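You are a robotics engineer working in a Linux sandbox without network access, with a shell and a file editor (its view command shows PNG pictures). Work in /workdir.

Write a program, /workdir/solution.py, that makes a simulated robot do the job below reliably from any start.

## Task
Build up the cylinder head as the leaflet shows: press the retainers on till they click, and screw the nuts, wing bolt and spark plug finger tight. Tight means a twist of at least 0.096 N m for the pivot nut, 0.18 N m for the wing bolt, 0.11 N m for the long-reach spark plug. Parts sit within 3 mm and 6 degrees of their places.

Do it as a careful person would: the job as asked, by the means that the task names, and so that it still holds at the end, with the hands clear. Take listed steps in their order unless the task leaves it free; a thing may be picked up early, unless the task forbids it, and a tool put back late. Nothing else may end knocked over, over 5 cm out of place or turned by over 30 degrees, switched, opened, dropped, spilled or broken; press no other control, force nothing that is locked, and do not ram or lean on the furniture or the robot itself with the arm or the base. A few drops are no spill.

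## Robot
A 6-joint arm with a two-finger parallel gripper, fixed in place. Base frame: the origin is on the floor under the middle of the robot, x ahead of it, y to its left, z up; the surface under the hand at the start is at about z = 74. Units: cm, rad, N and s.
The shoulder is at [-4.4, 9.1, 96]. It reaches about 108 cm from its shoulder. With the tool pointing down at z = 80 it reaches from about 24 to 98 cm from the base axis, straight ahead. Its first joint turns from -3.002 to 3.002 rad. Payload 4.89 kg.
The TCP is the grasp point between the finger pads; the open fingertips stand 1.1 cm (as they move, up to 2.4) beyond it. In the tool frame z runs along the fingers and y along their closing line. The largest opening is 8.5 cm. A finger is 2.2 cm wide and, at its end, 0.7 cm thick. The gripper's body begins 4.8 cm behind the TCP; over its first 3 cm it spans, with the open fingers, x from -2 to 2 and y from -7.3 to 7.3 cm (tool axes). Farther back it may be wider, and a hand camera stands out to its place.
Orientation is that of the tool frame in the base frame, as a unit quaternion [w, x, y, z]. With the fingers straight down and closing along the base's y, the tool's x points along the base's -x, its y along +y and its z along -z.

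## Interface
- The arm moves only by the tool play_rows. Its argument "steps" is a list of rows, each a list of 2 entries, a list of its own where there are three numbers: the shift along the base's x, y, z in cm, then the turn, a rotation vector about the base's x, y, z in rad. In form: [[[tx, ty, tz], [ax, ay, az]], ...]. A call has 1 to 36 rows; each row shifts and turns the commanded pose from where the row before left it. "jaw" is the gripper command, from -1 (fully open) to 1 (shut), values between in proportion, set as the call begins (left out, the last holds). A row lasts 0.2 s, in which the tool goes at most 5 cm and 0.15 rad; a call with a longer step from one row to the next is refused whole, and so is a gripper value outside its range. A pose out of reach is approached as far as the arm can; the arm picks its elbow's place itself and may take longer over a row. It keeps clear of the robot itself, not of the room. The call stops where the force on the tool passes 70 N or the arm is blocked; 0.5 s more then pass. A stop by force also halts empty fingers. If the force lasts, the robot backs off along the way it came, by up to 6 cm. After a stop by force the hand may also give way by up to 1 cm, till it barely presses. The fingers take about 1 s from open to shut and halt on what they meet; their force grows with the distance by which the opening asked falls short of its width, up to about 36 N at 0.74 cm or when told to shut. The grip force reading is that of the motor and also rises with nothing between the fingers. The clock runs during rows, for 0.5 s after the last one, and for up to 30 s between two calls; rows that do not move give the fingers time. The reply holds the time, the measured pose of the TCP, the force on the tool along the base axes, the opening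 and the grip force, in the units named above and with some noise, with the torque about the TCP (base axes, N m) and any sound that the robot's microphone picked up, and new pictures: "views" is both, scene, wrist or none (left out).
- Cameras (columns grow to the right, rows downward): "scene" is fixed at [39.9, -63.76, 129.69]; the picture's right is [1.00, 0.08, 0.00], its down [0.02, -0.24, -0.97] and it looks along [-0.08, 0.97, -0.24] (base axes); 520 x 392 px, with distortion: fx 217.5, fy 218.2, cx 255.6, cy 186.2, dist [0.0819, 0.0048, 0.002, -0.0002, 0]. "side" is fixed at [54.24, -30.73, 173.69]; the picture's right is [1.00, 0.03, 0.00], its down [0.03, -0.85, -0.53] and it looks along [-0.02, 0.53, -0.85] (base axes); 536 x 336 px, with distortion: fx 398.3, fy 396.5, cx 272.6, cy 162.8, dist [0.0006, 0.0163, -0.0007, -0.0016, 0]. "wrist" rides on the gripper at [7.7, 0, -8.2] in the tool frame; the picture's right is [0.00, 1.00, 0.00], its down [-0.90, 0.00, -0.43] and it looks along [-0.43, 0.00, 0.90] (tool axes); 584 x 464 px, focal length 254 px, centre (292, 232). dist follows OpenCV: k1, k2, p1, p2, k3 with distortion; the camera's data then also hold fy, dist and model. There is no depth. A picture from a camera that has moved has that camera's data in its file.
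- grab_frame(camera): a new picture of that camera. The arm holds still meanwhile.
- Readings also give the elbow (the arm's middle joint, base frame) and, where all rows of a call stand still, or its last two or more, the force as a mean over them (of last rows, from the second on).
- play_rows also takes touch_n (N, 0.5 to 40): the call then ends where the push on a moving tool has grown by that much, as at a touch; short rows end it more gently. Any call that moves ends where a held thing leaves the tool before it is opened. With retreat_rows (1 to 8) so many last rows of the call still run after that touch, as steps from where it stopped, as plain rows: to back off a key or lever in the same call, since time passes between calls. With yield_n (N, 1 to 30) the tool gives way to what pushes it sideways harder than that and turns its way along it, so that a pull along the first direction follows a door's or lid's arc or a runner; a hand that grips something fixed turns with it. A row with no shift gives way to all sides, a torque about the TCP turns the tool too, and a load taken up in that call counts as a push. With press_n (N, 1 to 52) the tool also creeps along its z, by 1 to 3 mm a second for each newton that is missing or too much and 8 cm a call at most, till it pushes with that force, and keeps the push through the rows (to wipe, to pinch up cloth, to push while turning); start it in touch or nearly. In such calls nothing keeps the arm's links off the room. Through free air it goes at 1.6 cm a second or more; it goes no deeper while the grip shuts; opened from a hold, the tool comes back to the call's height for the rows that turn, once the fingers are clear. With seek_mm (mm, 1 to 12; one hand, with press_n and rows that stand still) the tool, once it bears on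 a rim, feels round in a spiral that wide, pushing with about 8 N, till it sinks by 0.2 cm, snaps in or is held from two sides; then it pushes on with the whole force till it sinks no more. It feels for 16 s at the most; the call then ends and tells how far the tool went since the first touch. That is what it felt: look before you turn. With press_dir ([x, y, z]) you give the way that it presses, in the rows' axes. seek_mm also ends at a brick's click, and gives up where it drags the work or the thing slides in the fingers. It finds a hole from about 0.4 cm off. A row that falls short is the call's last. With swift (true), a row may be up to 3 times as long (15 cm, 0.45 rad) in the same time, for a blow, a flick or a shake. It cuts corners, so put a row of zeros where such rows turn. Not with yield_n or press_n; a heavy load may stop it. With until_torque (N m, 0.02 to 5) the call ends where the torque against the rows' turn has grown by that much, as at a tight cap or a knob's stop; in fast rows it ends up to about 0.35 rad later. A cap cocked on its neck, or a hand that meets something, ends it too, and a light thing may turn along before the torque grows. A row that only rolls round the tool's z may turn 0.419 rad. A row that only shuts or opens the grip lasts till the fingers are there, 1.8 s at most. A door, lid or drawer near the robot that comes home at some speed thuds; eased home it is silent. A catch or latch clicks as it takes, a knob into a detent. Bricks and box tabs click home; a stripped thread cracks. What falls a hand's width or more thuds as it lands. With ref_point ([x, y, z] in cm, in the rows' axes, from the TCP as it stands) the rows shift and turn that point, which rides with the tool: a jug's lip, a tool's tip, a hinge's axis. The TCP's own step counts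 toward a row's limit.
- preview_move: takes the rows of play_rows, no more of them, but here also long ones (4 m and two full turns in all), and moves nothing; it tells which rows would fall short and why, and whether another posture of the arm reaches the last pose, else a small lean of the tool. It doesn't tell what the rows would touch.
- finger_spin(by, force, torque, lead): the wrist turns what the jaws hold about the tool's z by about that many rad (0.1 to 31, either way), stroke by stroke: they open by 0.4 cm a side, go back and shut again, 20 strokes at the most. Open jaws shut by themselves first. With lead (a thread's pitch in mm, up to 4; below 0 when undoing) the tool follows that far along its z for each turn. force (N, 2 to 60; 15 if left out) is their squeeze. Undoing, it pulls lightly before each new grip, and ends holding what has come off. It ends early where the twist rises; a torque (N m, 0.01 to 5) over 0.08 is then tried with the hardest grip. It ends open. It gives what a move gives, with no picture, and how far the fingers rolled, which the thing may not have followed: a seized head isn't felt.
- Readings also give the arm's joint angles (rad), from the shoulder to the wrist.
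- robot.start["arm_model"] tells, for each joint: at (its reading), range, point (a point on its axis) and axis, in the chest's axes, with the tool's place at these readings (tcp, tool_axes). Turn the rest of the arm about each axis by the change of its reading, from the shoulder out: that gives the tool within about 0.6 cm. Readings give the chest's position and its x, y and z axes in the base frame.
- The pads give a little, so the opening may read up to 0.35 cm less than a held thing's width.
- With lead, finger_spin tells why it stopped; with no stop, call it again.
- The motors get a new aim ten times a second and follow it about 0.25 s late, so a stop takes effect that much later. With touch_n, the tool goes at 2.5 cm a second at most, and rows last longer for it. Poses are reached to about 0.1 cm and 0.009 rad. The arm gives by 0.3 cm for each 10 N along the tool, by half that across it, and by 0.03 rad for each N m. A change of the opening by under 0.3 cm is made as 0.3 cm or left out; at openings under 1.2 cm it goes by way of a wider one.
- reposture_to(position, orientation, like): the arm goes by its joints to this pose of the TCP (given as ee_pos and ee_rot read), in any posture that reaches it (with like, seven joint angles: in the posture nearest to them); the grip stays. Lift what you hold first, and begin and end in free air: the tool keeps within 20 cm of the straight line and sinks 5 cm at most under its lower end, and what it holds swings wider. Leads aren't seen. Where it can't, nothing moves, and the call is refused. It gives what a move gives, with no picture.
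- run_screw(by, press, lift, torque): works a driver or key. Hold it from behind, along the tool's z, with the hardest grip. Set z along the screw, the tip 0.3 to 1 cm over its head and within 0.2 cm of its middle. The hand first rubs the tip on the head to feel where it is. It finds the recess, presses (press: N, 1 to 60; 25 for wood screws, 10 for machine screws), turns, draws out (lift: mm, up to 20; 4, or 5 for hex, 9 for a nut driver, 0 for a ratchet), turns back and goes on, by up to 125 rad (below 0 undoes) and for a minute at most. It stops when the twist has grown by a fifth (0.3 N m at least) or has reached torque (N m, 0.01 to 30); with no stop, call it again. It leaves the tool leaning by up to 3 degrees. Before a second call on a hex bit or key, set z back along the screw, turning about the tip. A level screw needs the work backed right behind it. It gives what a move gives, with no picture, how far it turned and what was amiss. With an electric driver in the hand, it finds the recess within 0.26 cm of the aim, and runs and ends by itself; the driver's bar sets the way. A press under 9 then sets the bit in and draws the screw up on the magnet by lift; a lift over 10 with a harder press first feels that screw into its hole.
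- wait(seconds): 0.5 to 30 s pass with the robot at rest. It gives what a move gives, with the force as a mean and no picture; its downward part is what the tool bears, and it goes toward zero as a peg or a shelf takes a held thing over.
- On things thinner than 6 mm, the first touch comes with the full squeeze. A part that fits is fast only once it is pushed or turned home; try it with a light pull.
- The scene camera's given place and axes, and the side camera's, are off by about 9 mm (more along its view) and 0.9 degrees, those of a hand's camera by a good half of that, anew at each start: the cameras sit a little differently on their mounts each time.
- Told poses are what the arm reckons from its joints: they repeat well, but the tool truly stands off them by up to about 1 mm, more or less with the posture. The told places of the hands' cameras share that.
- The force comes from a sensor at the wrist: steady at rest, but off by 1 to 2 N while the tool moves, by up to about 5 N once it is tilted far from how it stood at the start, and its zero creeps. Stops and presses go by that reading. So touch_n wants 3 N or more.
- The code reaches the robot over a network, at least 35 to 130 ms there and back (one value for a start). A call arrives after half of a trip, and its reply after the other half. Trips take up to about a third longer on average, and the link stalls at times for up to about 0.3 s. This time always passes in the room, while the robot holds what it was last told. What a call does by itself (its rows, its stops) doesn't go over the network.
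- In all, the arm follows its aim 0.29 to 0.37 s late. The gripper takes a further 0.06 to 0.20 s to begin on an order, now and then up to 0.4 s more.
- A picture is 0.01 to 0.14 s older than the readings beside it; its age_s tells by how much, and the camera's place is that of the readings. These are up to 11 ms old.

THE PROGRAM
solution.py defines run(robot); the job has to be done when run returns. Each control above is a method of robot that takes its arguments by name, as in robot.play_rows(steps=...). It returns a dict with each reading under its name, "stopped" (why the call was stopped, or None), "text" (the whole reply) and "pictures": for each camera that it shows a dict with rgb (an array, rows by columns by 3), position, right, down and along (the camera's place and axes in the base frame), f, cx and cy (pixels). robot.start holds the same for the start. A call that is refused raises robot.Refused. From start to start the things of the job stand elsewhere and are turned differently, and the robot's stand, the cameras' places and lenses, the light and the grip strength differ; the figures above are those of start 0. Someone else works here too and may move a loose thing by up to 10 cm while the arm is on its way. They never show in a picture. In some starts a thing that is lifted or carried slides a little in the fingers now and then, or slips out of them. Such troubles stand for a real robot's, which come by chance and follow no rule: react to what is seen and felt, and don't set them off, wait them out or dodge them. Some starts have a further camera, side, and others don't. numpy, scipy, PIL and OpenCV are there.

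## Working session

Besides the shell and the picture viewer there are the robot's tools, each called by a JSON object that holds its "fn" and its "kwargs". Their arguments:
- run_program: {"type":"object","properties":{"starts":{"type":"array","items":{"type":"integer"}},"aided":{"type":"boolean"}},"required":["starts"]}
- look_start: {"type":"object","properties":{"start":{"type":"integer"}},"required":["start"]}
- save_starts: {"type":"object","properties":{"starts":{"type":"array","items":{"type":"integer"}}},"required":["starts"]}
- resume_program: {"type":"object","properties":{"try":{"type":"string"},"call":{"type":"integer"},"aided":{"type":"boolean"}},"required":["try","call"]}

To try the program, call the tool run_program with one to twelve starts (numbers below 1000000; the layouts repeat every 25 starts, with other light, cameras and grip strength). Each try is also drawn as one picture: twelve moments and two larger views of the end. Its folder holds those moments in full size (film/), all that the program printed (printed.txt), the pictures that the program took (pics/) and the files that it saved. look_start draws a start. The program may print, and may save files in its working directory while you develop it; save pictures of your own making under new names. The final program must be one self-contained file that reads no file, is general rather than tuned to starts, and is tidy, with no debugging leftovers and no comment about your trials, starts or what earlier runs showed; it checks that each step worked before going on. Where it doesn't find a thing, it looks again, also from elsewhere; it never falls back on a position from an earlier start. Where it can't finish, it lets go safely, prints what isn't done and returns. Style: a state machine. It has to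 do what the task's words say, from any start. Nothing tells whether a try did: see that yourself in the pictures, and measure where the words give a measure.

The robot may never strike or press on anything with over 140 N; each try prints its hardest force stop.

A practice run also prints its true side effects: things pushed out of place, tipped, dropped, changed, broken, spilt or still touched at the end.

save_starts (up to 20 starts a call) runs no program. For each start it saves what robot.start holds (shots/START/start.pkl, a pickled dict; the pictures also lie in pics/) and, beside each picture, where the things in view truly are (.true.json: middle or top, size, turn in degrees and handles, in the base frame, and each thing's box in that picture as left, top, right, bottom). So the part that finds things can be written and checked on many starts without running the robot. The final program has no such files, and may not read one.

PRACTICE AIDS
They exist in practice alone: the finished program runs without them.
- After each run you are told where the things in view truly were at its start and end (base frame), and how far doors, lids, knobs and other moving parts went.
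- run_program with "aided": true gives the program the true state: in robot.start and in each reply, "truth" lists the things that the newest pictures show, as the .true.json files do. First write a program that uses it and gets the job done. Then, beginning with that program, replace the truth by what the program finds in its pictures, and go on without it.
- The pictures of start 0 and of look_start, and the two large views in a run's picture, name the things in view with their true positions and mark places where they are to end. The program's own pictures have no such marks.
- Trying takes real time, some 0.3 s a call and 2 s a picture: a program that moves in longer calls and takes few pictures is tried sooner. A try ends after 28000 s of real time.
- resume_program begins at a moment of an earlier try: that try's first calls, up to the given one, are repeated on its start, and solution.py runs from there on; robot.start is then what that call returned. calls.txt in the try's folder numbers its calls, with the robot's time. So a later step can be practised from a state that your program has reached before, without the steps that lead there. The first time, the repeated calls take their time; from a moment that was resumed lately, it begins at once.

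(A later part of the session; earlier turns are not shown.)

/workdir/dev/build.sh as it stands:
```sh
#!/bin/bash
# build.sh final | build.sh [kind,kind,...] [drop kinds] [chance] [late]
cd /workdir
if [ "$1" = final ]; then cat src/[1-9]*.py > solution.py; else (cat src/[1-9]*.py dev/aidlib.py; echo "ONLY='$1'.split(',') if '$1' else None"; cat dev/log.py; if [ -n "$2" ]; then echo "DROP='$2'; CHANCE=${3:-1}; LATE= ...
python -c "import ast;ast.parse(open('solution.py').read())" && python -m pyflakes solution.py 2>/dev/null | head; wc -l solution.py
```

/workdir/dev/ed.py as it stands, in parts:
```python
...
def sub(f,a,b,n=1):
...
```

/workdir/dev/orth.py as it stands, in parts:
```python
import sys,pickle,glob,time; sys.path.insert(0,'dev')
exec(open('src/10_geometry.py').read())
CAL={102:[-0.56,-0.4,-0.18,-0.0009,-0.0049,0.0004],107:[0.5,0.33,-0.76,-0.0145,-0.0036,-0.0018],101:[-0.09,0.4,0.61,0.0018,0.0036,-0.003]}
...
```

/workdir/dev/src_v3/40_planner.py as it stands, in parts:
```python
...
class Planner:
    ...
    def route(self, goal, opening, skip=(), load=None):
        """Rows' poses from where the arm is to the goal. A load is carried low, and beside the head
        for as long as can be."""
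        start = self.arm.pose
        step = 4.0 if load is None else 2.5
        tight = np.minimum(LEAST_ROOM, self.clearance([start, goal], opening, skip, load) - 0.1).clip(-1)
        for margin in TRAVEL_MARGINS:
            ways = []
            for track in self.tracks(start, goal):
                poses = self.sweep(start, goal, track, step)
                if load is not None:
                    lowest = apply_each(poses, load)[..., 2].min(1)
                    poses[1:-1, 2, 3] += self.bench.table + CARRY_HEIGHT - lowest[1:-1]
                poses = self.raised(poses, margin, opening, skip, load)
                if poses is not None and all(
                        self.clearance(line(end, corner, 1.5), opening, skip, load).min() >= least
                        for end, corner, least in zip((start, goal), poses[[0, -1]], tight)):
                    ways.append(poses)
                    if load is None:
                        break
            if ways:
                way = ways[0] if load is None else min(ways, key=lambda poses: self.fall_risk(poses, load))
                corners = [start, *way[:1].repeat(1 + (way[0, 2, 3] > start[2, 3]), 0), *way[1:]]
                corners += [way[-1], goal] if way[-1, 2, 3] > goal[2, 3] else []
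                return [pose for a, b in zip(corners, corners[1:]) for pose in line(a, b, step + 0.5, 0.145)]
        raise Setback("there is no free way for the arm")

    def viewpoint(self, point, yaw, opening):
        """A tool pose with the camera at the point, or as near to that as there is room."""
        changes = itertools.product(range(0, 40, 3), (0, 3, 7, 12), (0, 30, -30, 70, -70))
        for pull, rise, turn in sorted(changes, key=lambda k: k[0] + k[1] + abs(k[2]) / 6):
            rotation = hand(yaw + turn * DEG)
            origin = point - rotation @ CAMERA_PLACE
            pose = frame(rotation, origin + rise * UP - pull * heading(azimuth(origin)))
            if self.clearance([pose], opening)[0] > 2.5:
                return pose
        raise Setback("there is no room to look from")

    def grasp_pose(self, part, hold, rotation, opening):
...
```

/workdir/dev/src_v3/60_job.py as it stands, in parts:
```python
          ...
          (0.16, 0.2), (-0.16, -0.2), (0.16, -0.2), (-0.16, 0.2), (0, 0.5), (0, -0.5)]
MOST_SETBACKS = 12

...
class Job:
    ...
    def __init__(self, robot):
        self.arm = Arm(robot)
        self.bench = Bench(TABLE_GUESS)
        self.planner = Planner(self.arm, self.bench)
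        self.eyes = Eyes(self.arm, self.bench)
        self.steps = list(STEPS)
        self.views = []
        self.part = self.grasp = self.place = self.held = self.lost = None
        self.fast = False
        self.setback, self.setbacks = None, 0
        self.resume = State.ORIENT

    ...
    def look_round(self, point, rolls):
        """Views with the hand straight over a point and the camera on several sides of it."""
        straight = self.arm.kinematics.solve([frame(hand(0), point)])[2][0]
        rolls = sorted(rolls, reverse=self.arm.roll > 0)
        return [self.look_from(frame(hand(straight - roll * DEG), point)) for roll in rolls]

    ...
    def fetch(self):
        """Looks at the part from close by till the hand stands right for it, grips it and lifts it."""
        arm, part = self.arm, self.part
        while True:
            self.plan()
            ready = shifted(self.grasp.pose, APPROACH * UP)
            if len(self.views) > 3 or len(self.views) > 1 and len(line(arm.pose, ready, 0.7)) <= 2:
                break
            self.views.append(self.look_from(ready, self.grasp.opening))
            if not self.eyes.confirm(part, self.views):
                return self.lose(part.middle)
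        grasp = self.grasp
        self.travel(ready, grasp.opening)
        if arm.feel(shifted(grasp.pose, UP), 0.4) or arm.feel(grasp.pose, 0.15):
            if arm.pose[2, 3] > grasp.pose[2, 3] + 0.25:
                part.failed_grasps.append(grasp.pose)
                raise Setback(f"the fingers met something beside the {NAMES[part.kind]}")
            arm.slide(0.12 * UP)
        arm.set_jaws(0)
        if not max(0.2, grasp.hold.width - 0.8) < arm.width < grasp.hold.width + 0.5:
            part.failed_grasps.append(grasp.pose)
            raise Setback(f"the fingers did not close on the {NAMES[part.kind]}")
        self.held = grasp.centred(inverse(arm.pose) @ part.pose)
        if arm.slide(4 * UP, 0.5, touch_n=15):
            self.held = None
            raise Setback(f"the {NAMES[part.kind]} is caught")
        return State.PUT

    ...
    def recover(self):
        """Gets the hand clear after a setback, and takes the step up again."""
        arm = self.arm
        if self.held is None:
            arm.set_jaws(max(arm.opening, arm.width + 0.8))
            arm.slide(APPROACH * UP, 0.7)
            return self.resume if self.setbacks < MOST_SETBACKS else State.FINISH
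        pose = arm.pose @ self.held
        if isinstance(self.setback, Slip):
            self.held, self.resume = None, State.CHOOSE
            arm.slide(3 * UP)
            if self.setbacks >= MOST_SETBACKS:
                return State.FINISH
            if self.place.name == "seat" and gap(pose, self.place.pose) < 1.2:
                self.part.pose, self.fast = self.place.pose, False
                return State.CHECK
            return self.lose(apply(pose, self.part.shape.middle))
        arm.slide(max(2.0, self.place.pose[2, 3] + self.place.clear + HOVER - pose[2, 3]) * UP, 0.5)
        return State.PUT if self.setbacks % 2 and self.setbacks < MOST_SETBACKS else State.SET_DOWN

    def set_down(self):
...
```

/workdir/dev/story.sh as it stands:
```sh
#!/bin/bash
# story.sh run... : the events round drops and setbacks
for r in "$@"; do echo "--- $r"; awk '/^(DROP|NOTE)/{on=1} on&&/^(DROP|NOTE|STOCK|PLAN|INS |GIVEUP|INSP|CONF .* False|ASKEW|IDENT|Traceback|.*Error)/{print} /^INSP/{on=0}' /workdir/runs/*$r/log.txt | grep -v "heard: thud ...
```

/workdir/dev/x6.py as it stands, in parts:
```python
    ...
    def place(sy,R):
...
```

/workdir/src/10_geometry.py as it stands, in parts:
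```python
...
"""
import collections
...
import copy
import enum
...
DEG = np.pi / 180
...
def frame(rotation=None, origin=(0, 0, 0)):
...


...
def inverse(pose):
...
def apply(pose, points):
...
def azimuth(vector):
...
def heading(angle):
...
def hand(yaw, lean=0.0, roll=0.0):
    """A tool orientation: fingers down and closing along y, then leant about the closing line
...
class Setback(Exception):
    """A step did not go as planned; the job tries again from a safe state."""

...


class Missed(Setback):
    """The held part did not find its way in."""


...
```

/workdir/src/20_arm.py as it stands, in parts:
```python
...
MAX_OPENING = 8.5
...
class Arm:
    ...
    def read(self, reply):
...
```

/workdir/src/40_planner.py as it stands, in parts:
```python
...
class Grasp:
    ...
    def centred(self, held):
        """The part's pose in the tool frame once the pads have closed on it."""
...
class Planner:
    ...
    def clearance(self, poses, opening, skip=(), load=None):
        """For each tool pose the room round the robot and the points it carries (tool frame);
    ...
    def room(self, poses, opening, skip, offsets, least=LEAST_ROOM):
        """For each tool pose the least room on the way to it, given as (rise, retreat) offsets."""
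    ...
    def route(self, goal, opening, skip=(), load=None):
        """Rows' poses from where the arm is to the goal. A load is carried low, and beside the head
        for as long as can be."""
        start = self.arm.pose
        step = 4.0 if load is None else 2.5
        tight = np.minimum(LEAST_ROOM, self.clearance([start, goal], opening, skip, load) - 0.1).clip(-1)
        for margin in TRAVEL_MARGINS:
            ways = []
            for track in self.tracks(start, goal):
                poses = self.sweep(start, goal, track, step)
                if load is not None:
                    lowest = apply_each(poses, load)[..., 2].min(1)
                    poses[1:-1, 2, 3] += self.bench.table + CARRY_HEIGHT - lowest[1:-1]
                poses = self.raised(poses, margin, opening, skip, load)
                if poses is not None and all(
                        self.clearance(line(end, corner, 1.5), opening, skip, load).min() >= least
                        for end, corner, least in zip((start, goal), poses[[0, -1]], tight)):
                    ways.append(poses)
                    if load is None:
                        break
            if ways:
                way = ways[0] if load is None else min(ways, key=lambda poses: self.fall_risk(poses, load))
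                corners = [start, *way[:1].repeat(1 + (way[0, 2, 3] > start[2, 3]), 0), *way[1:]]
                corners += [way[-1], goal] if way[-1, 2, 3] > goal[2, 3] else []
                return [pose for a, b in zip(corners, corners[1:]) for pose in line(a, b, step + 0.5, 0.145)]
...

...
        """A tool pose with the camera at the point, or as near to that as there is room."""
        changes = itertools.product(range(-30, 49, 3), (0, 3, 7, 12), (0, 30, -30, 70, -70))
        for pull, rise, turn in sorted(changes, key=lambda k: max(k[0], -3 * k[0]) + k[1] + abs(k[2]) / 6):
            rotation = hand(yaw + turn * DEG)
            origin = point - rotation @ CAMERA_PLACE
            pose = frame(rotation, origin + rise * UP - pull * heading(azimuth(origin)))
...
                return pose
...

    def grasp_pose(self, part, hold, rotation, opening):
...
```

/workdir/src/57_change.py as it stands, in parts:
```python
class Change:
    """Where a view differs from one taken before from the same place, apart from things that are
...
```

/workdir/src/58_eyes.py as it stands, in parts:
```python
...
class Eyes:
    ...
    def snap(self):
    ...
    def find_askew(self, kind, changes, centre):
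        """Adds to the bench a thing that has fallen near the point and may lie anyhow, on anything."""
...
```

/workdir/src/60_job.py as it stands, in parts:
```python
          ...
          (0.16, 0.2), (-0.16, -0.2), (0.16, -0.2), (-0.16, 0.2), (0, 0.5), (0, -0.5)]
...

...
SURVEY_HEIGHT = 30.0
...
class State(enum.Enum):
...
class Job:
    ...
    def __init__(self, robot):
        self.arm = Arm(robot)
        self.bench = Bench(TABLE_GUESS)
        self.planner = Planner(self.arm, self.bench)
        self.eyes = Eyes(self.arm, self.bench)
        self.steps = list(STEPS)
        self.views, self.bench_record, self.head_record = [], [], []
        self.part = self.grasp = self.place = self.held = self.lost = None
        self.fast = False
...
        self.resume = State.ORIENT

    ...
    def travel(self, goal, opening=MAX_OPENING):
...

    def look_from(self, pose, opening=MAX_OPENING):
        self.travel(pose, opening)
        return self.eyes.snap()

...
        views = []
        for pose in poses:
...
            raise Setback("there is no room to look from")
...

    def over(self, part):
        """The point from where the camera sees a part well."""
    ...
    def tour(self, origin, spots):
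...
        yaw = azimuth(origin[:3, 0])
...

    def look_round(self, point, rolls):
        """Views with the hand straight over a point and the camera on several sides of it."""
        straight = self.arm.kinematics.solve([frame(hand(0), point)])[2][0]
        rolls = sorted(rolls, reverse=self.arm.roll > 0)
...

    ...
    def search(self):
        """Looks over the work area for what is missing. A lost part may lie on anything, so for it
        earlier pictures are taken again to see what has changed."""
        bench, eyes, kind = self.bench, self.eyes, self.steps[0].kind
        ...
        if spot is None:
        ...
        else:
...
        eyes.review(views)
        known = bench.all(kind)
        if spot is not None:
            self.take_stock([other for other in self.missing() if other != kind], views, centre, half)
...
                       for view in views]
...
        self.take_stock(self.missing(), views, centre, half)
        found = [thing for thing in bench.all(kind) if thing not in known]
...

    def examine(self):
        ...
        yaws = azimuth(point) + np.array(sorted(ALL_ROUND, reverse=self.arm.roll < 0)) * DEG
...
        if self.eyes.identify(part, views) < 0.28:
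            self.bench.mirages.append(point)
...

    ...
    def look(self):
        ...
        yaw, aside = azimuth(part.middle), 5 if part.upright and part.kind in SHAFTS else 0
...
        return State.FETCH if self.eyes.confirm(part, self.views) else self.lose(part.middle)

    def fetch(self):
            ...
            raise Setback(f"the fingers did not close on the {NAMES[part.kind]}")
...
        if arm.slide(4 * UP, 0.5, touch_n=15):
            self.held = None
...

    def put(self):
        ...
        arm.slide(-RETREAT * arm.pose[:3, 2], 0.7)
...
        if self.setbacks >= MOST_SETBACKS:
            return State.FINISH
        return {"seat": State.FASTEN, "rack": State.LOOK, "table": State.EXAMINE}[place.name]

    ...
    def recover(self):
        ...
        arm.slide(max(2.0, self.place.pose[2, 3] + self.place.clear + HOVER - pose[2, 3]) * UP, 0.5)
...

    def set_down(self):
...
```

```bash
cd /workdir; cat dev/ed.py; cat > /tmp/e.py <<'EOF'
exec(open('dev/ed.py').read())
J='src/60_job.py'
sub(J,'''        yaw = azimuth(origin[:3, 0])
        return [self.look_down(apply(origin, (x, y, SURVEY_HEIGHT)), yaw + turn * DEG) for x, y, turn in spots]
''','''        """Views from over those of the spots that the camera can get to."""
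        yaw = azimuth(origin[:3, 0])
        return self.look_from_all(
            self.planner.viewpoint(apply(origin, (x, y, SURVEY_HEIGHT)), yaw + turn * DEG) for x, y, turn in spots)
''')
sub(J,'''    def look_from(self, pose, opening=MAX_OPENING):
        self.travel(pose, opening)
        return self.eyes.snap()

    def look_down(self, point, yaw, opening=MAX_OPENING):
        return self.look_from(self.planner.viewpoint(point, yaw, opening), opening)
''','''    def look_from(self, pose, opening=MAX_OPENING):
        self.travel(pose, opening)
        return self.eyes.snap()

    def look_from_all(self, poses):
        """Views from those of the poses that there is a way to."""
        views = []
        for pose in poses:
            with contextlib.suppress(NoWay):
                views.append(self.look_from(pose))
        if not views:
            raise Setback("there is no room to look from")
        return views
''')
sub(J,'''        return [self.look_from(frame(hand(straight - roll * DEG), point)) for roll in rolls]''',
'''        return self.look_from_all(frame(hand(straight - roll * DEG), point) for roll in rolls)''')
sub(J,'''            record = [entry for entry in self.bench_record + self.head_record
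                      if self.planner.clearance([entry[0].tool], MAX_OPENING)[0] > 1]
            views = [self.look_from(before.tool) for before, _ in record]
''','''            record = self.bench_record + self.head_record
            views = self.look_from_all(before.tool for before, _ in record
                                       if self.planner.clearance([before.tool], MAX_OPENING)[0] > 1)
''')
sub(J,'''            eyes.find_askew(kind, [Change(*entry, view, bench) for entry, view in zip(record, views)], spot)
''','''            changes = [Change(*min(record, key=lambda entry: abs(entry[0].tool - view.tool).sum()), view, bench)
                       for view in views]
            eyes.find_askew(kind, changes, spot)
''')
sub(J,'''        views = [self.look_down(self.over(part) - 7 * heading(yaw), yaw) for yaw in yaws]
''','''        views = self.look_from_all(self.planner.viewpoint(self.over(part) - 7 * heading(yaw), yaw) for yaw in yaws)
''')
sub(J,'''        self.views = [self.look_down(self.over(part) - aside * heading(yaw), yaw)]
''','''        self.views = [self.look_from(self.planner.viewpoint(self.over(part) - aside * heading(yaw), yaw))]
''')
sub(J,'''        self.held = grasp.centred(inverse(arm.pose) @ part.pose)
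''','''        self.held, self.fumbles = grasp.centred(inverse(arm.pose) @ part.pose), 0
''')
sub(J,'''        if self.setbacks >= MOST_SETBACKS:
            return State.FINISH
        return {"seat"''','''        self.setbacks += place.name == "table"
        if self.setbacks >= MOST_SETBACKS:
            return State.FINISH
        return {"seat"''')
sub(J,'''        return State.PUT if self.setbacks % 2 and self.setbacks < MOST_SETBACKS else State.SET_DOWN
''','''        self.fumbles += 1
        return State.PUT if self.fumbles == 1 and self.setbacks < MOST_SETBACKS else State.SET_DOWN
''')
sub(J,"self.setback, self.setbacks = None, 0\n","self.setback, self.setbacks, self.fumbles = None, 0, 0\n")
sub(J,"MOST_SETBACKS = 12","MOST_SETBACKS = 16")
P='src/40_planner.py'
sub(P,'raise Setback("there is no free way for the arm")','raise NoWay("there is no free way for the arm")')
sub(P,'''    def viewpoint(self, point, yaw, opening):
        """A tool pose with the camera at the point, or as near to that as there is room."""
''','''    def viewpoint(self, point, yaw):
        """A tool pose with the camera at the point, or as near to that as there is room."""
''')
sub(P,'''            if self.clearance([pose], opening)[0] > 2.5:
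                return pose
        raise Setback("there is no room to look from")
''','''            if self.clearance([pose], MAX_OPENING)[0] > 2.5:
                return pose
        return self.arm.pose
''')
G='src/10_geometry.py'
sub(G,'import collections\n','import collections\nimport contextlib\n')
sub(G,'''class Missed(Setback):''','''class NoWay(Setback):
    """The arm cannot get to a pose without touching something."""


class Missed(Setback):''')
EOF
python /tmp/e.py; grep -n "look_down" src/*.py dev/*.py; sed -i 's/MOST_SETBACKS=7/MOST_SETBACKS=9/' dev/build.sh; dev/build.sh "" spring,retainer,rod,rocker,nut,gasket,cover,bolt,plug 0.5 0
```

```text
import re
def sub(f,a,b,n=1):
    s=open(f).read(); assert s.count(a)>=1,(f,a); assert n==0 or s.count(a)==n,(f,a,s.count(a)); open(f,'w').write(s.replace(a,b))
def between(f,a,b,new):
    s=open(f).read(); i=s.index(a); j=s.index(b,i); open(f,'w').write(s[:i]+new+s[j:])
dev/sol_033.py:1542:    def look_down(self, point, yaw, opening=MAX_OPENING):
dev/sol_033.py:1547:        return [self.look_down(apply(origin, (x, y, SURVEY_HEIGHT)), yaw + turn * DEG) for x, y, turn in spots]
dev/sol_033.py:1701:        self.views = [self.look_down(point, azimuth(point))]
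2340 solution.py
```

```bash
cd /workdir; python - <<'EOF'
exec(open('dev/ed.py').read())
sub('src/40_planner.py','"""A tool pose with the camera at the point, or as near to that as there is room."""','"""A tool pose with the camera at the point or as near to it as there is room, else the present one."""')
EOF
dev/build.sh "" spring,retainer,rod,rocker,nut,gasket,cover,bolt,plug 0.5 0
```

```text
2340 solution.py
```

{"fn": "run_program", "kwargs": {"starts": [500,501,503,504,508,509], "aided": true}}

```text
start 500: the program ran to its end; ended at 4149 s after 1668 calls; force stops 0; side effects: none; picture: runs/035_start500/film.png
truly, at the start (base frame, cm): green valve spring middle [75.7, 4.5, 75.2], turned 123.0 degrees; push rod middle [75.0, 29.7, 79.2], turned -45.0 degrees; rocker arm middle [62.8, 48.8, 74.7], turned -51.0 degrees; green valve spring middle [35.9, 28.8, 75.2], turned -144.0 degrees; push rod middle [78.1, 26.5, 79.2], turned -45.0 degrees; rocker arm middle [68.6, 42.4, 74.7], turned 113.0 degrees; cork cover gasket middle [33.3, 50.0, 75.5], turned -46.0 degrees; red rocker cover middle [39.6, 67.1, 78.0], turned 28.0 degrees; spring retainer middle [66.8, 20.0, 74.5], turned -3.0 degrees; pivot nut middle [68.6, 26.3, 74.6], turned 177.0 degrees; spring retainer middle [65.8, 30.2, 74.5], turned -15.0 degrees; pivot nut middle [72.4, 22.2, 74.6], turned -101.0 degrees; wing bolt middle [90.0, 22.8, 74.7], turned 177.0 degrees; long-reach spark plug middle [81.7, 6.2, 75.0], turned -138.0 degrees
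truly, at the end (base frame, cm): 
left 0 calls 1668 cpu 310 | cover/seat 51 calls

start 501: the program ran to its end; ended at 2673 s after 1069 calls; force stops 0; side effects: none; picture: runs/035_start501/film.png
truly, at the start (base frame, cm): green valve spring middle [59.6, -33.1, 75.2], turned -158.0 degrees; push rod middle [79.0, -42.0, 79.2], turned -90.0 degrees; rocker arm middle [64.6, -39.4, 74.7], turned 96.0 degrees; green valve spring middle [60.5, -45.9, 75.2], turned 30.0 degrees; push rod middle [79.0, -46.5, 79.2], turned -90.0 degrees; rocker arm middle [86.0, -55.3, 74.7], turned 4.0 degrees; cork cover gasket middle [64.0, 1.0, 75.5], turned -90.0 degrees; red rocker cover middle [81.6, 6.3, 78.0], turned 118.0 degrees; spring retainer middle [50.5, -29.9, 74.5], turned -67.0 degrees; pivot nut middle [62.0, -57.6, 74.6], turned 73.0 degrees; spring retainer middle [87.3, -45.1, 74.5], turned 55.0 degrees; pivot nut middle [71.6, -38.6, 74.6], turned 125.0 degrees; wing bolt middle [79.8, -23.0, 74.7], turned -6.0 degrees; long-reach spark plug middle [78.6, -62.1, 75.0], turned -106.0 degrees
truly, at the end (base frame, cm): green valve spring middle [73.6, -22.6, 85.2], turned -143.0 degrees; push rod middle [68.7, -22.5, 82.7], turned -61.0 degrees; rocker arm middle [71.0, -22.5, 88.3], turned -90.0 degrees; green valve spring middle [73.6, -17.3, 85.2], turned -68.0 degrees; push rod middle [68.7, -17.4, 82.7], turned -60.0 degrees; rocker arm middle [71.0, -17.3, 88.3], turned -90.0 degrees; cork cover gasket middle [71.0, -20.0, 84.1], turned -90.0 degrees; red rocker cover middle [71.0, -20.0, 88.3], turned 90.0 degrees; spring retainer middle [73.6, -22.6, 86.7], turned 156.0 degrees; pivot nut middle [71.0, -17.4,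 89.6], turned -60.0 degrees; spring retainer middle [73.6, -17.4, 86.7], turned -172.0 degrees; pivot nut middle [71.0, -22.6, 89.6], turned 120.0 degrees; wing bolt middle [82.0, -21.7, 74.7], turned -158.0 degrees; long-reach spark plug middle [78.6, -62.1, 75.0], turned -106.0 degrees; cylinder head leaflet middle [100.9, -22.0, 87.3], turned -90.0 degrees
left 0 calls 1069 cpu 191 |

start 503: the program ran to its end; ended at 4015 s after 1479 calls; force stops 0; side effects: none; picture: runs/035_start503/film.png
truly, at the start (base frame, cm): green valve spring middle [39.8, -5.4, 75.2], turned 104.0 degrees; push rod middle [69.0, -32.0, 79.2], turned -90.0 degrees; rocker arm middle [41.6, -38.1, 74.7], turned -180.0 degrees; green valve spring middle [51.5, -22.4, 75.2], turned 40.0 degrees; push rod middle [69.0, -36.5, 79.2], turned -90.0 degrees; rocker arm middle [74.9, -47.4, 74.7], turned -139.0 degrees; cork cover gasket middle [54.3, 11.0, 75.5], turned -90.0 degrees; red rocker cover middle [72.6, 14.1, 78.0], turned 128.0 degrees; spring retainer middle [54.0, -55.0, 74.5], turned -94.0 degrees; pivot nut middle [48.1, -9.2, 74.6], turned -81.0 degrees; spring retainer middle [42.7, -16.4, 74.5], turned 36.0 degrees; pivot nut middle [58.5, -39.2, 74.6], turned -91.0 degrees; wing bolt middle [44.2, -49.3, 74.7], turned -150.0 degrees; long-reach spark plug middle [67.9, -14.7, 75.8], turned -175.0 degrees
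truly, at the end (base frame, cm): green valve spring middle [63.6, -7.3, 85.2], turned 43.0 degrees; push rod middle [58.6, -12.6, 82.7], turned 137.0 degrees; rocker arm middle [61.0, -12.5, 88.3], turned -91.0 degrees; green valve spring middle [63.6, -12.6, 85.2], turned -33.0 degrees; push rod middle [58.6, -7.3, 82.7], turned -60.0 degrees; rocker arm middle [61.0, -7.4, 88.3], turned -90.0 degrees; cork cover gasket middle [60.9, -9.9, 84.1], turned 90.0 degrees; red rocker cover middle [42.6, -4.8, 79.1], turned 113.0 degrees; spring retainer middle [63.6, -7.4, 86.7], turned -64.0 degrees; pivot nut middle [61.0, -7.4, 89.6], turned -154.0 degrees; spring retainer middle [51.9, -31.0, 74.5], turned 55.0 degrees; pivot nut middle [63.7, -9.5, 84.9], turned 22.0 degrees; wing bolt middle [45.9, -21.1, 74.7], turned -89.0 degrees; long-reach spark plug middle [61.0, -19.0, 84.6], turned -120.0 degrees; cylinder head leaflet middle [88.2, -19.3, 87.3], turned -88.0 degrees
left 0 calls 1479 cpu 559 | nut/table 52 calls

start 504: the program ran to its end; ended at 4226 s after 1679 calls; force stops 6, the hardest at 82 N; side effects: none; picture: runs/035_start504/film.png
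truly, at the start (base frame, cm): green valve spring middle [50.0, 64.5, 75.2], turned 147.0 degrees; push rod middle [64.3, 40.3, 79.2], turned -45.0 degrees; rocker arm middle [68.2, 21.9, 74.7], turned 65.0 degrees; green valve spring middle [59.9, 46.2, 75.2], turned 112.0 degrees; push rod middle [67.5, 37.1, 79.2], turned -45.0 degrees; rocker arm middle [41.3, 30.7, 74.7], turned -103.0 degrees; cork cover gasket middle [23.3, 60.1, 75.5], turned -45.0 degrees; red rocker cover middle [35.4, 69.7, 78.0], turned 25.0 degrees; spring retainer middle [51.9, 25.4, 74.5], turned -97.0 degrees; pivot nut middle [70.0, 14.6, 74.6], turned -90.0 degrees; spring retainer middle [62.6, 27.5, 74.5], turned -71.0 degrees; pivot nut middle [80.1, 41.9, 74.6], turned -135.0 degrees; wing bolt middle [55.4, 36.6, 74.7], turned 125.0 degrees; long-reach spark plug middle [66.6, 32.6, 75.0], turned 35.0 degrees
truly, at the end (base frame, cm): green valve spring middle [46.8, 50.2, 85.2], turned 162.0 degrees; push rod middle [64.6, 40.3, 79.3], turned -43.0 degrees; rocker arm middle [41.3, 52.0, 88.3], turned -44.0 degrees; green valve spring middle [43.1, 53.9, 85.2], turned 168.0 degrees; push rod middle [67.5, 37.1, 79.2], turned -45.0 degrees; rocker arm middle [44.9, 48.4, 88.3], turned -45.0 degrees; cork cover gasket middle [31.1, 54.1, 78.4], turned -38.0 degrees; red rocker cover middle [43.2, 50.2, 88.1], turned 135.0 degrees; spring retainer middle [46.8, 50.2, 86.7], turned -82.0 degrees; pivot nut middle [41.3, 52.0, 89.6], turned -90.0 degrees; spring retainer middle [43.1, 53.9, 86.7], turned 101.0 degrees; pivot nut middle [51.6, 48.0, 75.4], turned -167.0 degrees; wing bolt middle [43.1, 50.2, 89.4], turned -169.0 degrees; long-reach spark plug middle [49.5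, 43.8, 84.6], turned 165.0 degrees; cylinder head leaflet middle [66.1, 70.2, 87.3], turned -46.0 degrees
left 0 calls 1679 cpu 325 | cover/seat 53 calls

start 508: the program ran to its end; ended at 3040 s after 1262 calls; force stops 0; side effects: none; picture: runs/035_start508/film.png
truly, at the start (base frame, cm): green valve spring middle [41.3, -13.7, 75.2], turned -154.0 degrees; push rod middle [69.0, -32.0, 79.2], turned -90.0 degrees; rocker arm middle [74.5, -54.5, 74.7], turned -31.0 degrees; green valve spring middle [74.9, -47.4, 75.2], turned -18.0 degrees; push rod middle [69.0, -36.5, 79.2], turned -90.0 degrees; rocker arm middle [45.1, -5.9, 74.7], turned 10.0 degrees; cork cover gasket middle [54.0, 11.0, 75.5], turned -90.0 degrees; red rocker cover middle [70.9, 16.1, 78.0], turned 129.0 degrees; spring retainer middle [58.5, -30.8, 74.5], turned -117.0 degrees; pivot nut middle [52.1, -32.3, 74.6], turned -86.0 degrees; spring retainer middle [77.1, -32.0, 74.5], turned -46.0 degrees; pivot nut middle [48.4, -34.2, 74.6], turned 153.0 degrees; wing bolt middle [74.6, -8.6, 74.7], turned 33.0 degrees; long-reach spark plug middle [60.0, -48.4, 75.0], turned 23.0 degrees
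truly, at the end (base frame, cm): green valve spring middle [46.0, -21.9, 75.1], turned 90.0 degrees; push rod middle [58.6, -12.5, 82.7], turned 95.0 degrees; rocker arm middle [61.0, -7.3, 88.3], turned -90.0 degrees; green valve spring middle [63.6, -7.3, 85.2], turned 26.0 degrees; push rod middle [58.6, -7.4, 82.7], turned -61.0 degrees; rocker arm middle [61.0, -12.5, 88.3], turned -90.0 degrees; cork cover gasket middle [52.0, 11.2, 75.1], turned -101.0 degrees; red rocker cover middle [61.0, -10.0, 88.1], turned 90.0 degrees; spring retainer middle [63.6, -12.6, 86.7], turned -102.0 degrees; pivot nut middle [61.0, -12.6, 89.6], turned 141.0 degrees; spring retainer middle [63.6, -7.4, 86.7], turned -31.0 degrees; pivot nut middle [61.0, -7.4, 89.6], turned -93.0 degrees; wing bolt middle [61.0, -10.0, 89.4], turned -56.0 degrees; long-reach spark plug middle [61.0, -19.0, 84.6], turned 121.0 degrees; cylinder head leaflet middle [90.9, -12.0, 87.3], turned -90.0 degrees
left 0 calls 1262 cpu 176 |

start 509: the program ran to its end; ended at 3363 s after 1317 calls; force stops 0; side effects: none; picture: runs/035_start509/film.png
truly, at the start (base frame, cm): green valve spring middle [72.2, 8.2, 75.2], turned -72.0 degrees; push rod middle [69.0, -22.0, 79.2], turned -90.0 degrees; rocker arm middle [46.2, 3.1, 74.7], turned -170.0 degrees; green valve spring middle [64.6, 11.9, 75.2], turned -109.0 degrees; push rod middle [69.0, -26.5, 79.2], turned -90.0 degrees; rocker arm middle [73.8, -10.9, 74.7], turned 82.0 degrees; cork cover gasket middle [54.0, 21.0, 75.5], turned -90.0 degrees; red rocker cover middle [71.3, 24.5, 78.0], turned 70.0 degrees; spring retainer middle [66.2, -47.9, 74.5], turned 147.0 degrees; pivot nut middle [56.5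, -36.9, 74.6], turned -108.0 degrees; spring retainer middle [74.7, -17.0, 74.5], turned 22.0 degrees; pivot nut middle [49.2, -25.2, 74.6], turned 28.0 degrees; wing bolt middle [58.2, -27.7, 74.7], turned -3.0 degrees; long-reach spark plug middle [62.3, -30.5, 75.3], turned 87.0 degrees
truly, at the end (base frame, cm): green valve spring middle [63.6, 2.6, 85.2], turned -57.0 degrees; push rod middle [58.6, -2.6, 82.7], turned 38.0 degrees; rocker arm middle [61.0, -2.6, 88.3], turned -91.0 degrees; green valve spring middle [63.6, -2.5, 85.2], turned -124.0 degrees; push rod middle [58.6, 2.6, 82.7], turned -75.0 degrees; rocker arm middle [73.0, -15.0, 74.9], turned 29.0 degrees; cork cover gasket middle [61.0, 0.0, 84.1], turned -90.0 degrees; red rocker cover middle [69.4, 16.3, 78.0], turned -94.0 degrees; spring retainer middle [63.6, 2.6, 86.7], turned 164.0 degrees; pivot nut middle [61.0, 2.6, 89.6], turned -24.0 degrees; spring retainer middle [65.7, -28.9, 74.5], turned -35.0 degrees; pivot nut middle [61.0, -2.6, 89.6], turned 91.0 degrees; wing bolt middle [61.4, -21.2, 74.7], turned -121.0 degrees; long-reach spark plug middle [61.0, -9.0, 84.6], turned 90.0 degrees; cylinder head leaflet middle [90.9, -2.0, 87.3], turned -90.0 degrees
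left 0 calls 1317 cpu 596 |
```

```bash
cd /workdir; W=100 dev/story.sh 035_start500 035_start501 035_start503 | cut -c1-1200
```

```text
--- 035_start500
DROP retainer 18/19 from (2.5,-2.6,18.2) lands [('(1.3,-8.0,9.6)', 90)] | NOTE put(retainer): dropped | INSP retainer like 0.6 off(0.0,-0.0,-0.6) | NOTE check(retainer): spring retainer is not fast | INSP retainer like 0.6 off(0.0,-0.0,-0.5) | NOTE check(retainer): spring retainer is not fast | NOTE fasten(retainer): part slipped out of fingers | INSP retainer like 0.6 off(0.0,-0.0,-0.5) | NOTE check(retainer): spring retainer is not fast | NOTE fasten(retainer): part slipped out of fingers | INSP retainer like 0.5 off(0.1,-0.0,-0.1) | NOTE check(retainer): spring retainer is not fast | NOTE fasten(retainer): part slipped out of fingers | INSP retainer like 0.6 off(0.0,0.0,-0.5) | NOTE check(retainer): spring retainer is not fast | GIVEUP retainer spring retainer is not fast | PLAN retainer -> seat hold 0 tilt 0 cost 0.0 | INS retainer seat 4 d(-0.0,0.0,0.0) | INSP retainer like 0.6 off(-0.0,-0.0,0.0)
DROP rod 15/29 from (-17.9,-2.0,9.4) lands [('(-11.3,-11.7,0.3)', 90)] | NOTE put(rod): dropped | ASKEW 0.6 err (0.2,-0.0,0.0) tilt 89/90 | IDENT #348 0.5  err (0.0,0.0,-0.0) tilt 90/90 | PLAN rod -> seat hold 1 tilt 45 cost 0.2 | INS rod seat 5 d(0.1,0.0,0.1) | INSP rod like 0.3 off(0.0,0.0,-0.0)
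DROP rod 31/32 from (-2.4,2.6,22.7) lands [('(-8.7,-4.0,0.3)', 90)] | NOTE put(rod): dropped | INSP rod like 0.0 off(0.0,0.0,-0.0) | ASKEW 0.5 err (0.0,-0.2,0.2) tilt 86/90 | IDENT #444 0.6 askew err (3.5,-0.7,0.0) tilt 90/90 | PLAN rod -> table hold 7 tilt 24 cost 7.8 | PLAN rod -> table hold 7 tilt 24 cost 8.0 | NOTE fetch(rod): fingers met something beside push rod | IDENT #459 0.7 askew err (3.6,-0.7,-0.0) tilt 90/90 | PLAN rod -> table hold 7 tilt 24 cost 8.0 | PLAN rod -> table hold 0 tilt 24 cost 7.4 | NOTE fetch(rod): fingers met something beside push rod | IDENT #474 0.8 askew err (3.6,-0.7,-0.0) tilt 90/90 | PLAN rod -> table hold 5 tilt 36 cost 8.2 | PLAN rod -> table hold 4 tilt 58 cost 9.3 | NOTE fetch(rod): fingers met something beside push rod | IDENT #491 0.7 askew err (3.6,-0.7,-0.0) tilt 90/90 | PLAN rod -> table hold 1 tilt 36 cost 8.4 | PLAN rod -> table hold 7 tilt 12 cost 7.2 | PLAN rod -> table hold 0 tilt 12 cost 7.0 | NOTE fetch(rod): fingers met something beside push rod | IDENT #509 0.7 askew err (3.6,-0.7,-0.0) tilt 90/90 | PLAN rod -> table hold 5 tilt 36 cost 8.2 | NOTE fetch(rod): fingers met something beside push rod | IDENT #524 0.7 askew err (3.6,-
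DROP rocker 30/36 from (-10.3,-23.1,5.2) lands [('(-6.9,-22.0,0.9)', 90)] | NOTE put(rocker): dropped | ASKEW 0.5 err (0.0,0.0,0.0) tilt 91/90 | IDENT #658 0.3  err (0.1,-0.0,0.0) tilt 90/90 | PLAN rocker -> table hold 3 tilt 36 cost 3.0 | PLAN rocker -> table hold 3 tilt 24 cost 2.2 | INS rocker table 4 d(-0.0,0.0,-0.2) | IDENT #683 0.5  err (0.0,-0.0,-0.0) tilt 0/179 | PLAN rocker -> seat hold 0 tilt 0 cost 0.0 | INS rocker seat 4 d(-0.0,0.0,0.3) | INSP rocker like 0.6 off(-0.0,0.0,0.1)
DROP nut 12/29 from (-16.3,-5.0,4.8) lands [('(-15.6,-11.8,0.6)', 0)] | NOTE put(nut): dropped | ASKEW 0.7 err (0.0,-0.0,0.0) tilt 1/0 | IDENT #863 0.6  err (0.0,-0.0,-0.0) tilt 0/0 | PLAN nut -> seat hold 0 tilt 0 cost 0.0 | INS nut seat 4 d(-0.0,0.0,0.1) | INSP nut like 0.7 off(0.0,0.0,-0.0) | NOTE put(gasket): part slipped out of fingers | INSP gasket like 0.6 off(0.0,0.0,-0.3) | NOTE put(cover): rocker cover did not go into its place
DROP cover 2/4 from (-0.0,0.0,21.9) lands [('(-26.2,-6.5,4.0)', 180)] | NOTE put(cover): dropped | INSP cover like 0.1 off(-0.0,0.0,0.6) | ASKEW 0.8 err (0.1,-0.0,0.1) tilt 179/180 | IDENT #1211 0.9  err (0.1,-0.0,0.0) tilt 180/180 | PLAN cover -> table hold 3 tilt 36 cost 3.0 | INS cover table 4 d(0.0,0.0,-0.6) | IDENT #1234 0.7  err (0.0,-0.0,-0.2) tilt 92/93 | PLAN cover -> table hold 0 tilt 36 cost 4.9 | PLAN cover -> table hold 0 tilt 36 cost 4.6 | NOTE fetch(cover): fingers met something beside rocker cover | IDENT #1249 0.7  err (0.0,-0.1,-0.1) tilt 92/93 | PLAN cover -> table hold 0 tilt 36 cost 7.6 | PLAN cover -> table hold 0 tilt 36 cost 7.3 | NOTE fetch(cover): fingers met something beside rocker cover | IDENT #1264 0.7  err (0.0,-0.0,-0.2) tilt 92/93 | PLAN cover -> table hold 0 tilt 36 cost 9.8 | PLAN cover -> table hold 0 tilt 36 cost 9.4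 | NOTE fetch(cover): fingers met something beside rocker cover | IDENT #1279 0.7  err (0.0,-0.1,-0.1) tilt 92/93 | PLAN cover -> table hold 0 tilt 36 cost 9.4 | NOTE fetch(cover): fingers met something beside rocker cover | IDENT #1294 0.7  err (0.0,-0.1,-0.1) tilt 92/93 | PLAN cover -> table hold 0 tilt 36 cost 9.4 | NOTE fetch(cov
DROP bolt 7/28 from (-12.0,-17.1,8.0) lands [('(-6.7,-18.6,0.7)', 85)] | NOTE put(bolt): dropped | ASKEW 0.5 err (0.0,-0.2,0.0) tilt 85/85 | IDENT #1425 0.5  err (0.1,-0.2,0.0) tilt 85/85 | PLAN bolt -> table hold 2 tilt 0 cost 0.4 | INS bolt table 4 d(-0.0,0.0,-0.1) | IDENT #1448 0.6  err (0.0,-0.1,0.0) tilt 85/85 | PLAN bolt -> seat hold 1 tilt 45 cost 0.0 | NOTE fetch(bolt): fingers did not close on wing bolt | IDENT #1466 0.6  err (0.0,-0.1,0.0) tilt 85/85 | PLAN bolt -> seat hold 1 tilt 45 cost 0.0 | NOTE fetch(bolt): fingers did not close on wing bolt | IDENT #1484 0.5  err (-0.0,-0.2,0.0) tilt 85/85 | PLAN bolt -> seat hold 1 tilt 45 cost 0.0 | INS bolt seat 5 d(-0.0,-0.0,-0.6) | NOTE fasten(bolt): wing bolt is not on its thread | GIVEUP bolt wing bolt is not on its thread | PLAN plug -> seat hold 1 tilt 45 cost 0.0
DROP plug 25/31 from (-0.2,-11.5,15.3) lands [('(-7.9,-13.8,1.0)', 90)] | NOTE put(plug): dropped | ASKEW 0.4 err (0.0,-0.0,-0.0) tilt 89/90 | IDENT #1574 0.5  err (0.0,-0.0,0.0) tilt 90/90 | PLAN plug -> seat hold 1 tilt 45 cost 0.0 | INS plug seat 8 d(-0.0,-0.0,0.0) | INSP plug like 0.5 off(-0.0,-0.0,0.0) | 
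--- 035_start501
DROP spring 8/34 from (4.0,-24.2,13.8) lands [('(0.5,-25.7,1.2)', 0)] | NOTE put(spring): dropped | ASKEW 0.8 err (0.0,0.0,-0.0) tilt 0/0 | IDENT #156 0.8  err (0.0,0.0,-0.0) tilt 0/0 | PLAN spring -> seat hold 0 tilt 0 cost 0.0 | INS spring seat 4 d(-0.0,0.0,0.0) | INSP spring like 0.8 off(-0.0,0.0,0.0)
DROP retainer 4/25 from (-13.6,-17.0,4.8) lands [('(-18.9,-12.0,0.5)', 0)] | NOTE put(retainer): dropped | ASKEW 0.7 err (0.0,0.0,0.3) tilt 179/0 | IDENT #243 0.7  err (0.0,0.0,0.0) tilt 0/0 | PLAN retainer -> seat hold 0 tilt 0 cost 0.0 | INS retainer seat 4 d(0.0,-0.0,0.0) | INSP retainer like 0.7 off(-0.0,-0.0,0.1)
DROP retainer 6/22 from (6.6,-23.0,13.2) lands [('(13.0,-33.5,0.5)', 180)] | NOTE put(retainer): dropped | ASKEW 0.8 err (-0.0,-0.0,-0.0) tilt 169/180 | IDENT #339 0.8 askew err (-0.0,0.0,0.0) tilt 180/180 | PLAN retainer -> table hold 1 tilt 12 cost 6.0 | PLAN retainer -> table hold 1 tilt 36 cost 6.1 | INS retainer table 4 d(-0.0,0.0,0.3) | IDENT #366 0.6  err (0.0,0.0,0.0) tilt 89/90 | PLAN retainer -> table hold 1 tilt 48 cost 3.4 | INS retainer table 4 d(0.0,-0.0,0.2) | IDENT #389 0.7  err (0.0,0.0,0.0) tilt 0/0 | PLAN retainer -> seat hold 0 tilt 0 cost 0.0 | INS retainer seat 4 d(0.0,-0.0,0.1) | INSP retainer like 0.7 off(-0.0,0.0,0.1)
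DROP rocker 0/25 from (15.2,-35.2,5.0) lands [('(15.6,-34.7,0.9)', 90)] | NOTE put(rocker): dropped | ASKEW 0.3 err (0.2,0.1,-0.1) tilt 76/90 | IDENT #563 0.5  err (0.1,0.1,0.0) tilt 89/90 | PLAN rocker -> table hold 3 tilt 24 cost 2.2 | INS rocker table 4 d(0.0,0.0,-0.5) | IDENT #586 0.5  err (-0.0,0.1,0.0) tilt 90/90 | PLAN rocker -> table hold 3 tilt 36 cost 3.0 | INS rocker table 4 d(0.0,-0.0,0.0) | IDENT #611 0.7  err (0.1,0.0,-0.0) tilt 0/0 | PLAN rocker -> seat hold 0 tilt 0 cost 0.0 | INS rocker seat 4 d(0.0,0.0,0.0) | INSP rocker like 0.7 off(0.0,0.0,0.1)
DROP nut 8/29 from (-12.9,-21.6,4.8) lands [('(-14.1,-28.0,0.6)', 0)] | NOTE put(nut): dropped | ASKEW 0.7 err (0.0,0.0,-0.0) tilt 2/0 | IDENT #804 0.6  err (0.0,0.0,-0.0) tilt 0/0 | PLAN nut -> seat hold 1 tilt 0 cost 0.0 | INS nut seat 4 d(-0.0,-0.0,0.1) | INSP nut like 0.7 off(-0.0,-0.0,0.0)
DROP cover 11/20 from (-0.0,11.9,21.5) lands [('(4.3,16.0,4.8)', 8)] | NOTE put(cover): dropped | ASKEW 0.6 err (0.0,0.1,-0.2) tilt 7/8 | IDENT #967 0.8 askew err (-0.0,0.0,-0.1) tilt 8/8 | PLAN cover -> table hold 0 tilt 0 cost 1.0 | INS cover table 4 d(0.0,0.0,0.4) | IDENT #991 0.8  err (0.0,0.0,-0.0) tilt 0/0 | PLAN cover -> seat hold 1 tilt 0 cost 0.0 | INS cover seat 4 d(0.0,-0.0,-0.1) | INSP cover like 0.8 off(0.0,-0.0,-0.1)
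DROP bolt 0/29 from (8.7,-2.9,9.5) lands [('(10.9,-1.7,0.7)', 85)] | NOTE put(bolt): dropped | NOTE recover(bolt): a pose was out of reach | GIVEUP bolt a pose was out of reach | NOTE look(plug): there is no free way for arm | NOTE recover(plug): a pose was out of reach | GIVEUP plug a pose was out of reach | 
--- 035_start503
DROP spring 21/27 from (7.5,6.3,15.1) lands [('(10.4,8.4,1.2)', 0)] | NOTE put(spring): dropped | ASKEW 0.7 err (-0.0,0.1,0.0) tilt 2/0 | IDENT #152 0.8  err (-0.0,0.1,-0.0) tilt 0/0 | PLAN spring -> seat hold 0 tilt 0 cost 0.0 | INS spring seat 4 d(0.0,0.0,-0.0) | INSP spring like 0.8 off(-0.0,0.0,-0.0)
DROP retainer 20/26 from (7.0,-8.0,14.4) lands [('(10.0,-12.0,0.5)', 0)] | NOTE put(retainer): dropped | ASKEW 0.6 err (0.0,0.1,0.1) tilt 171/0 | IDENT #239 0.6  err (-0.0,0.1,0.0) tilt 180/0 | PLAN retainer -> table hold 1 tilt 0 cost 0.2 | INS retainer table 4 d(-0.0,-0.0,0.0) | IDENT #262 0.7  err (-0.0,0.1,0.0) tilt 180/0 | PLAN retainer -> table hold 1 tilt 58 cost 4.1 | INS retainer table 4 d(-0.0,0.0,-0.0) | IDENT #286 0.6  err (0.0,0.0,-0.0) tilt 90/90 | PLAN retainer -> table hold 1 tilt 48 cost 3.4 | INS retainer table 4 d(0.0,0.0,0.2) | IDENT #309 0.7  err (-0.0,0.0,0.0) tilt 180/0 | PLAN retainer -> table hold 1 tilt 58 cost 4.1 | INS retainer table 4 d(-0.0,-0.0,-0.0) | IDENT #333 0.6  err (0.0,0.1,-0.0) tilt 90/90 | PLAN retainer -> table hold 1 tilt 48 cost 3.4 | INS retainer table 4 d(-0.0,-0.0,0.2) | IDENT #356 0.7  err (-0.0,0.0,0.0) tilt 180/0 | PLAN retainer -> table hold 1 tilt 58 cost 4.1 | INS retainer table 4 d(-0.0,0.0,-0.0) | IDENT #380 0.6  err (0.0,0.1,-0.0) tilt 90/90 | PLAN retainer -> table hold 1 tilt 48 cost 3.4 | INS retainer table 4 d(0.0,-0.0,0.2) | GIVEUP retainer None | PLAN retainer -> seat hold 0 tilt 0 cost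 0.0 | INS retainer seat 4 d(0.0,-0
DROP rod 24/29 from (-8.4,-1.2,19.0) lands [('(-14.6,3.0,0.3)', 90)] | NOTE put(rod): dropped | ASKEW 0.5 err (-0.0,0.0,0.0) tilt 92/90 | IDENT #491 0.8 askew err (7.9,-8.5,-0.0) tilt 90/90 | NOTE fetch(rod): push rod cannot be taken where it is | IDENT #501 0.7 askew err (7.9,-10.2,-0.0) tilt 90/90 | NOTE fetch(rod): push rod cannot be taken where it is | IDENT #511 0.5  err (-0.0,-0.0,-0.0) tilt 90/90 | PLAN rod -> seat hold 1 tilt 45 cost 0.2 | INS rod seat 5 d(0.0,-0.0,0.0) | INSP rod like 0.3 off(-0.0,-0.0,0.0)
DROP nut 9/15 from (-3.1,-1.5,19.3) lands [('(-26.1,-7.1,0.9)', 90)] | NOTE put(nut): dropped | ASKEW 0.4 err (0.0,0.1,-0.2) tilt 89/90 | IDENT #676 0.5  err (0.0,0.0,-0.1) tilt 89/90 | PLAN nut -> table hold 3 tilt 48 cost 3.8 | INS nut table 52 d(0.4,0.2,2.0) | NOTE put(nut): pivot nut did not go into its place | NOTE put(nut): there is no room to put pivot nut down | GIVEUP nut there is no room to put pivot nut down | PLAN nut -> seat hold 0 tilt 0 cost 0.0
DROP nut 24/26 from (-0.0,2.6,18.2) lands [('(-22.5,-4.5,0.6)', 0), ('(2.7,0.3,10.9)', 90)] | NOTE put(nut): dropped | INSP nut like 0.2 off(0.0,0.0,-0.2) | ASKEW 0.6 err (-0.0,0.1,-0.0) tilt 1/0 | IDENT #818 0.6  err (-0.0,0.0,-0.0) tilt 0/0 | PLAN nut -> seat hold 2 tilt 0 cost 0.0 | INS nut seat 4 d(-0.0,-0.0,0.1) | INSP nut like 0.6 off(0.0,-0.0,-0.0)
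DROP gasket 7/33 from (-11.5,19.3,4.4) lands [('(-9.8,20.6,1.1)', 8)] | NOTE put(gasket): dropped | ASKEW 0.3 err (0.2,0.2,0.4) tilt 13/8 | IDENT #965 0.6  err (-0.1,0.0,0.4) tilt 0/8 | PLAN gasket -> seat hold 0 tilt 0 cost 0.0 | INS gasket seat 4 d(-0.0,-0.0,-0.5) | INSP gasket like 0.7 off(-0.0,0.0,-0.0)
DROP cover 13/20 from (0.0,8.3,21.5) lands [('(11.3,19.9,4.0)', 180)] | NOTE put(cover): dropped | ASKEW none | STOCK cover 0.5 (72.3,10.2,78.0) [] | IDENT #1038 0.9  err (0.0,0.1,0.0) tilt 180/180 | PLAN cover -> table hold 5 tilt 12 cost 1.8 | INS cover table 4 d(0.0,0.0,-0.3) | IDENT #1063 0.7  err (-0.0,0.1,-0.0) tilt 92/93 | PLAN cover -> table hold 1 tilt 24 cost 2.8 | NOTE fetch(cover): fingers met something beside rocker cover | IDENT #1077 0.7  err (-0.0,0.0,-0.1) tilt 92/93 | PLAN cover -> table hold 1 tilt 24 cost 2.8 | NOTE fetch(cover): fingers met something beside rocker cover | IDENT #1091 0.7  err (-0.0,0.0,-0.1) tilt 92/93 | PLAN cover -> table hold 1 tilt 36 cost 3.6 | NOTE fetch(cover): fingers met something beside rocker cover | IDENT #1105 0.7  err (-0.0,0.0,-0.2) tilt 92/93 | PLAN cover -> table hold 1 tilt 36 cost 4.0 | PLAN cover -> table hold 1 tilt 36 cost 3.9 | NOTE fetch(cover): fingers met something beside rocker cover | IDENT #1119 0.7  err (-0.0,0.0,-0.1) tilt 92/93 | PLAN cover -> table hold 1 tilt 24 cost 5.8 | NOTE fetch(cover): fingers met something beside rocker cover | IDENT #1133 0.7  err (-0.0,0.0,-0.1) tilt 92/93 | PLAN cover -> table hold 1 
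DROP bolt 17/35 from (-30.7,-5.3,8.8) lands [('(-32.8,-5.8,0.7)', 85)] | NOTE put(bolt): dropped | ASKEW 0.4 err (0.1,-0.0,0.1) tilt 86/85 | IDENT #1204 0.5  err (0.0,0.0,-0.0) tilt 85/85 | PLAN bolt -> table hold 2 tilt 12 cost 1.2 | INS bolt table 4 d(0.0,0.0,0.0) | IDENT #1225 0.5  err (0.1,0.1,-0.0) tilt 85/85 | PLAN bolt -> seat hold 1 tilt 45 cost 0.0 | NOTE fetch(bolt): fingers did not close on wing bolt | IDENT #1242 0.4  err (0.0,0.1,-0.0) tilt 85/85 | PLAN bolt -> seat hold 1 tilt 45 cost 0.0 | NOTE fetch(bolt): fingers did not close on wing bolt | IDENT #1260 0.4  err (0.0,0.0,-0.0) tilt 85/85 | PLAN bolt -> table hold 2 tilt 27 cost 3.6 | NOTE fetch(bolt): there is no free way for arm | IDENT #1270 0.4  err (0.0,0.0,-0.0) tilt 85/85 | PLAN bolt -> table hold 2 tilt 27 cost 3.6 | NOTE put(bolt): there is no room to put wing bolt down | NOTE put(bolt): there is no free way for arm | GIVEUP bolt there is no free way for arm | NOTE look(plug): there is no free way for arm | PLAN plug -> table hold 4 tilt 17 cost 4.5 | PLAN plug -> table hold 4 tilt 17 cost 3.7 | NOTE fetch(plug): fingers did not close on spark plug | IDENT #1306 0.5 askew err (-0.0,0.1,-0.0) tilt 88/90 | PL
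DROP plug 16/27 from (14.0,11.1,9.0) lands [('(11.5,9.5,1.0)', 90)] | NOTE put(plug): dropped | ASKEW 0.5 err (-0.0,0.0,-0.0) tilt 89/90 | IDENT #1368 0.6  err (0.0,0.0,0.0) tilt 90/90 | PLAN plug -> table hold 1 tilt 12 cost 1.0 | INS plug table 4 d(-0.0,-0.0,-0.1) | IDENT #1392 0.6  err (-0.0,0.1,0.0) tilt 90/90 | PLAN plug -> seat hold 1 tilt 45 cost 0.0 | INS plug seat 4 d(0.0,-0.0,0.0) | NOTE fasten(plug): there is no free way for arm | INSP plug like 0.5 off(-0.0,0.0,0.5) | NOTE check(plug): spark plug is not fast | INSP plug like 0.4 off(-0.0,-0.0,0.0) | 
```

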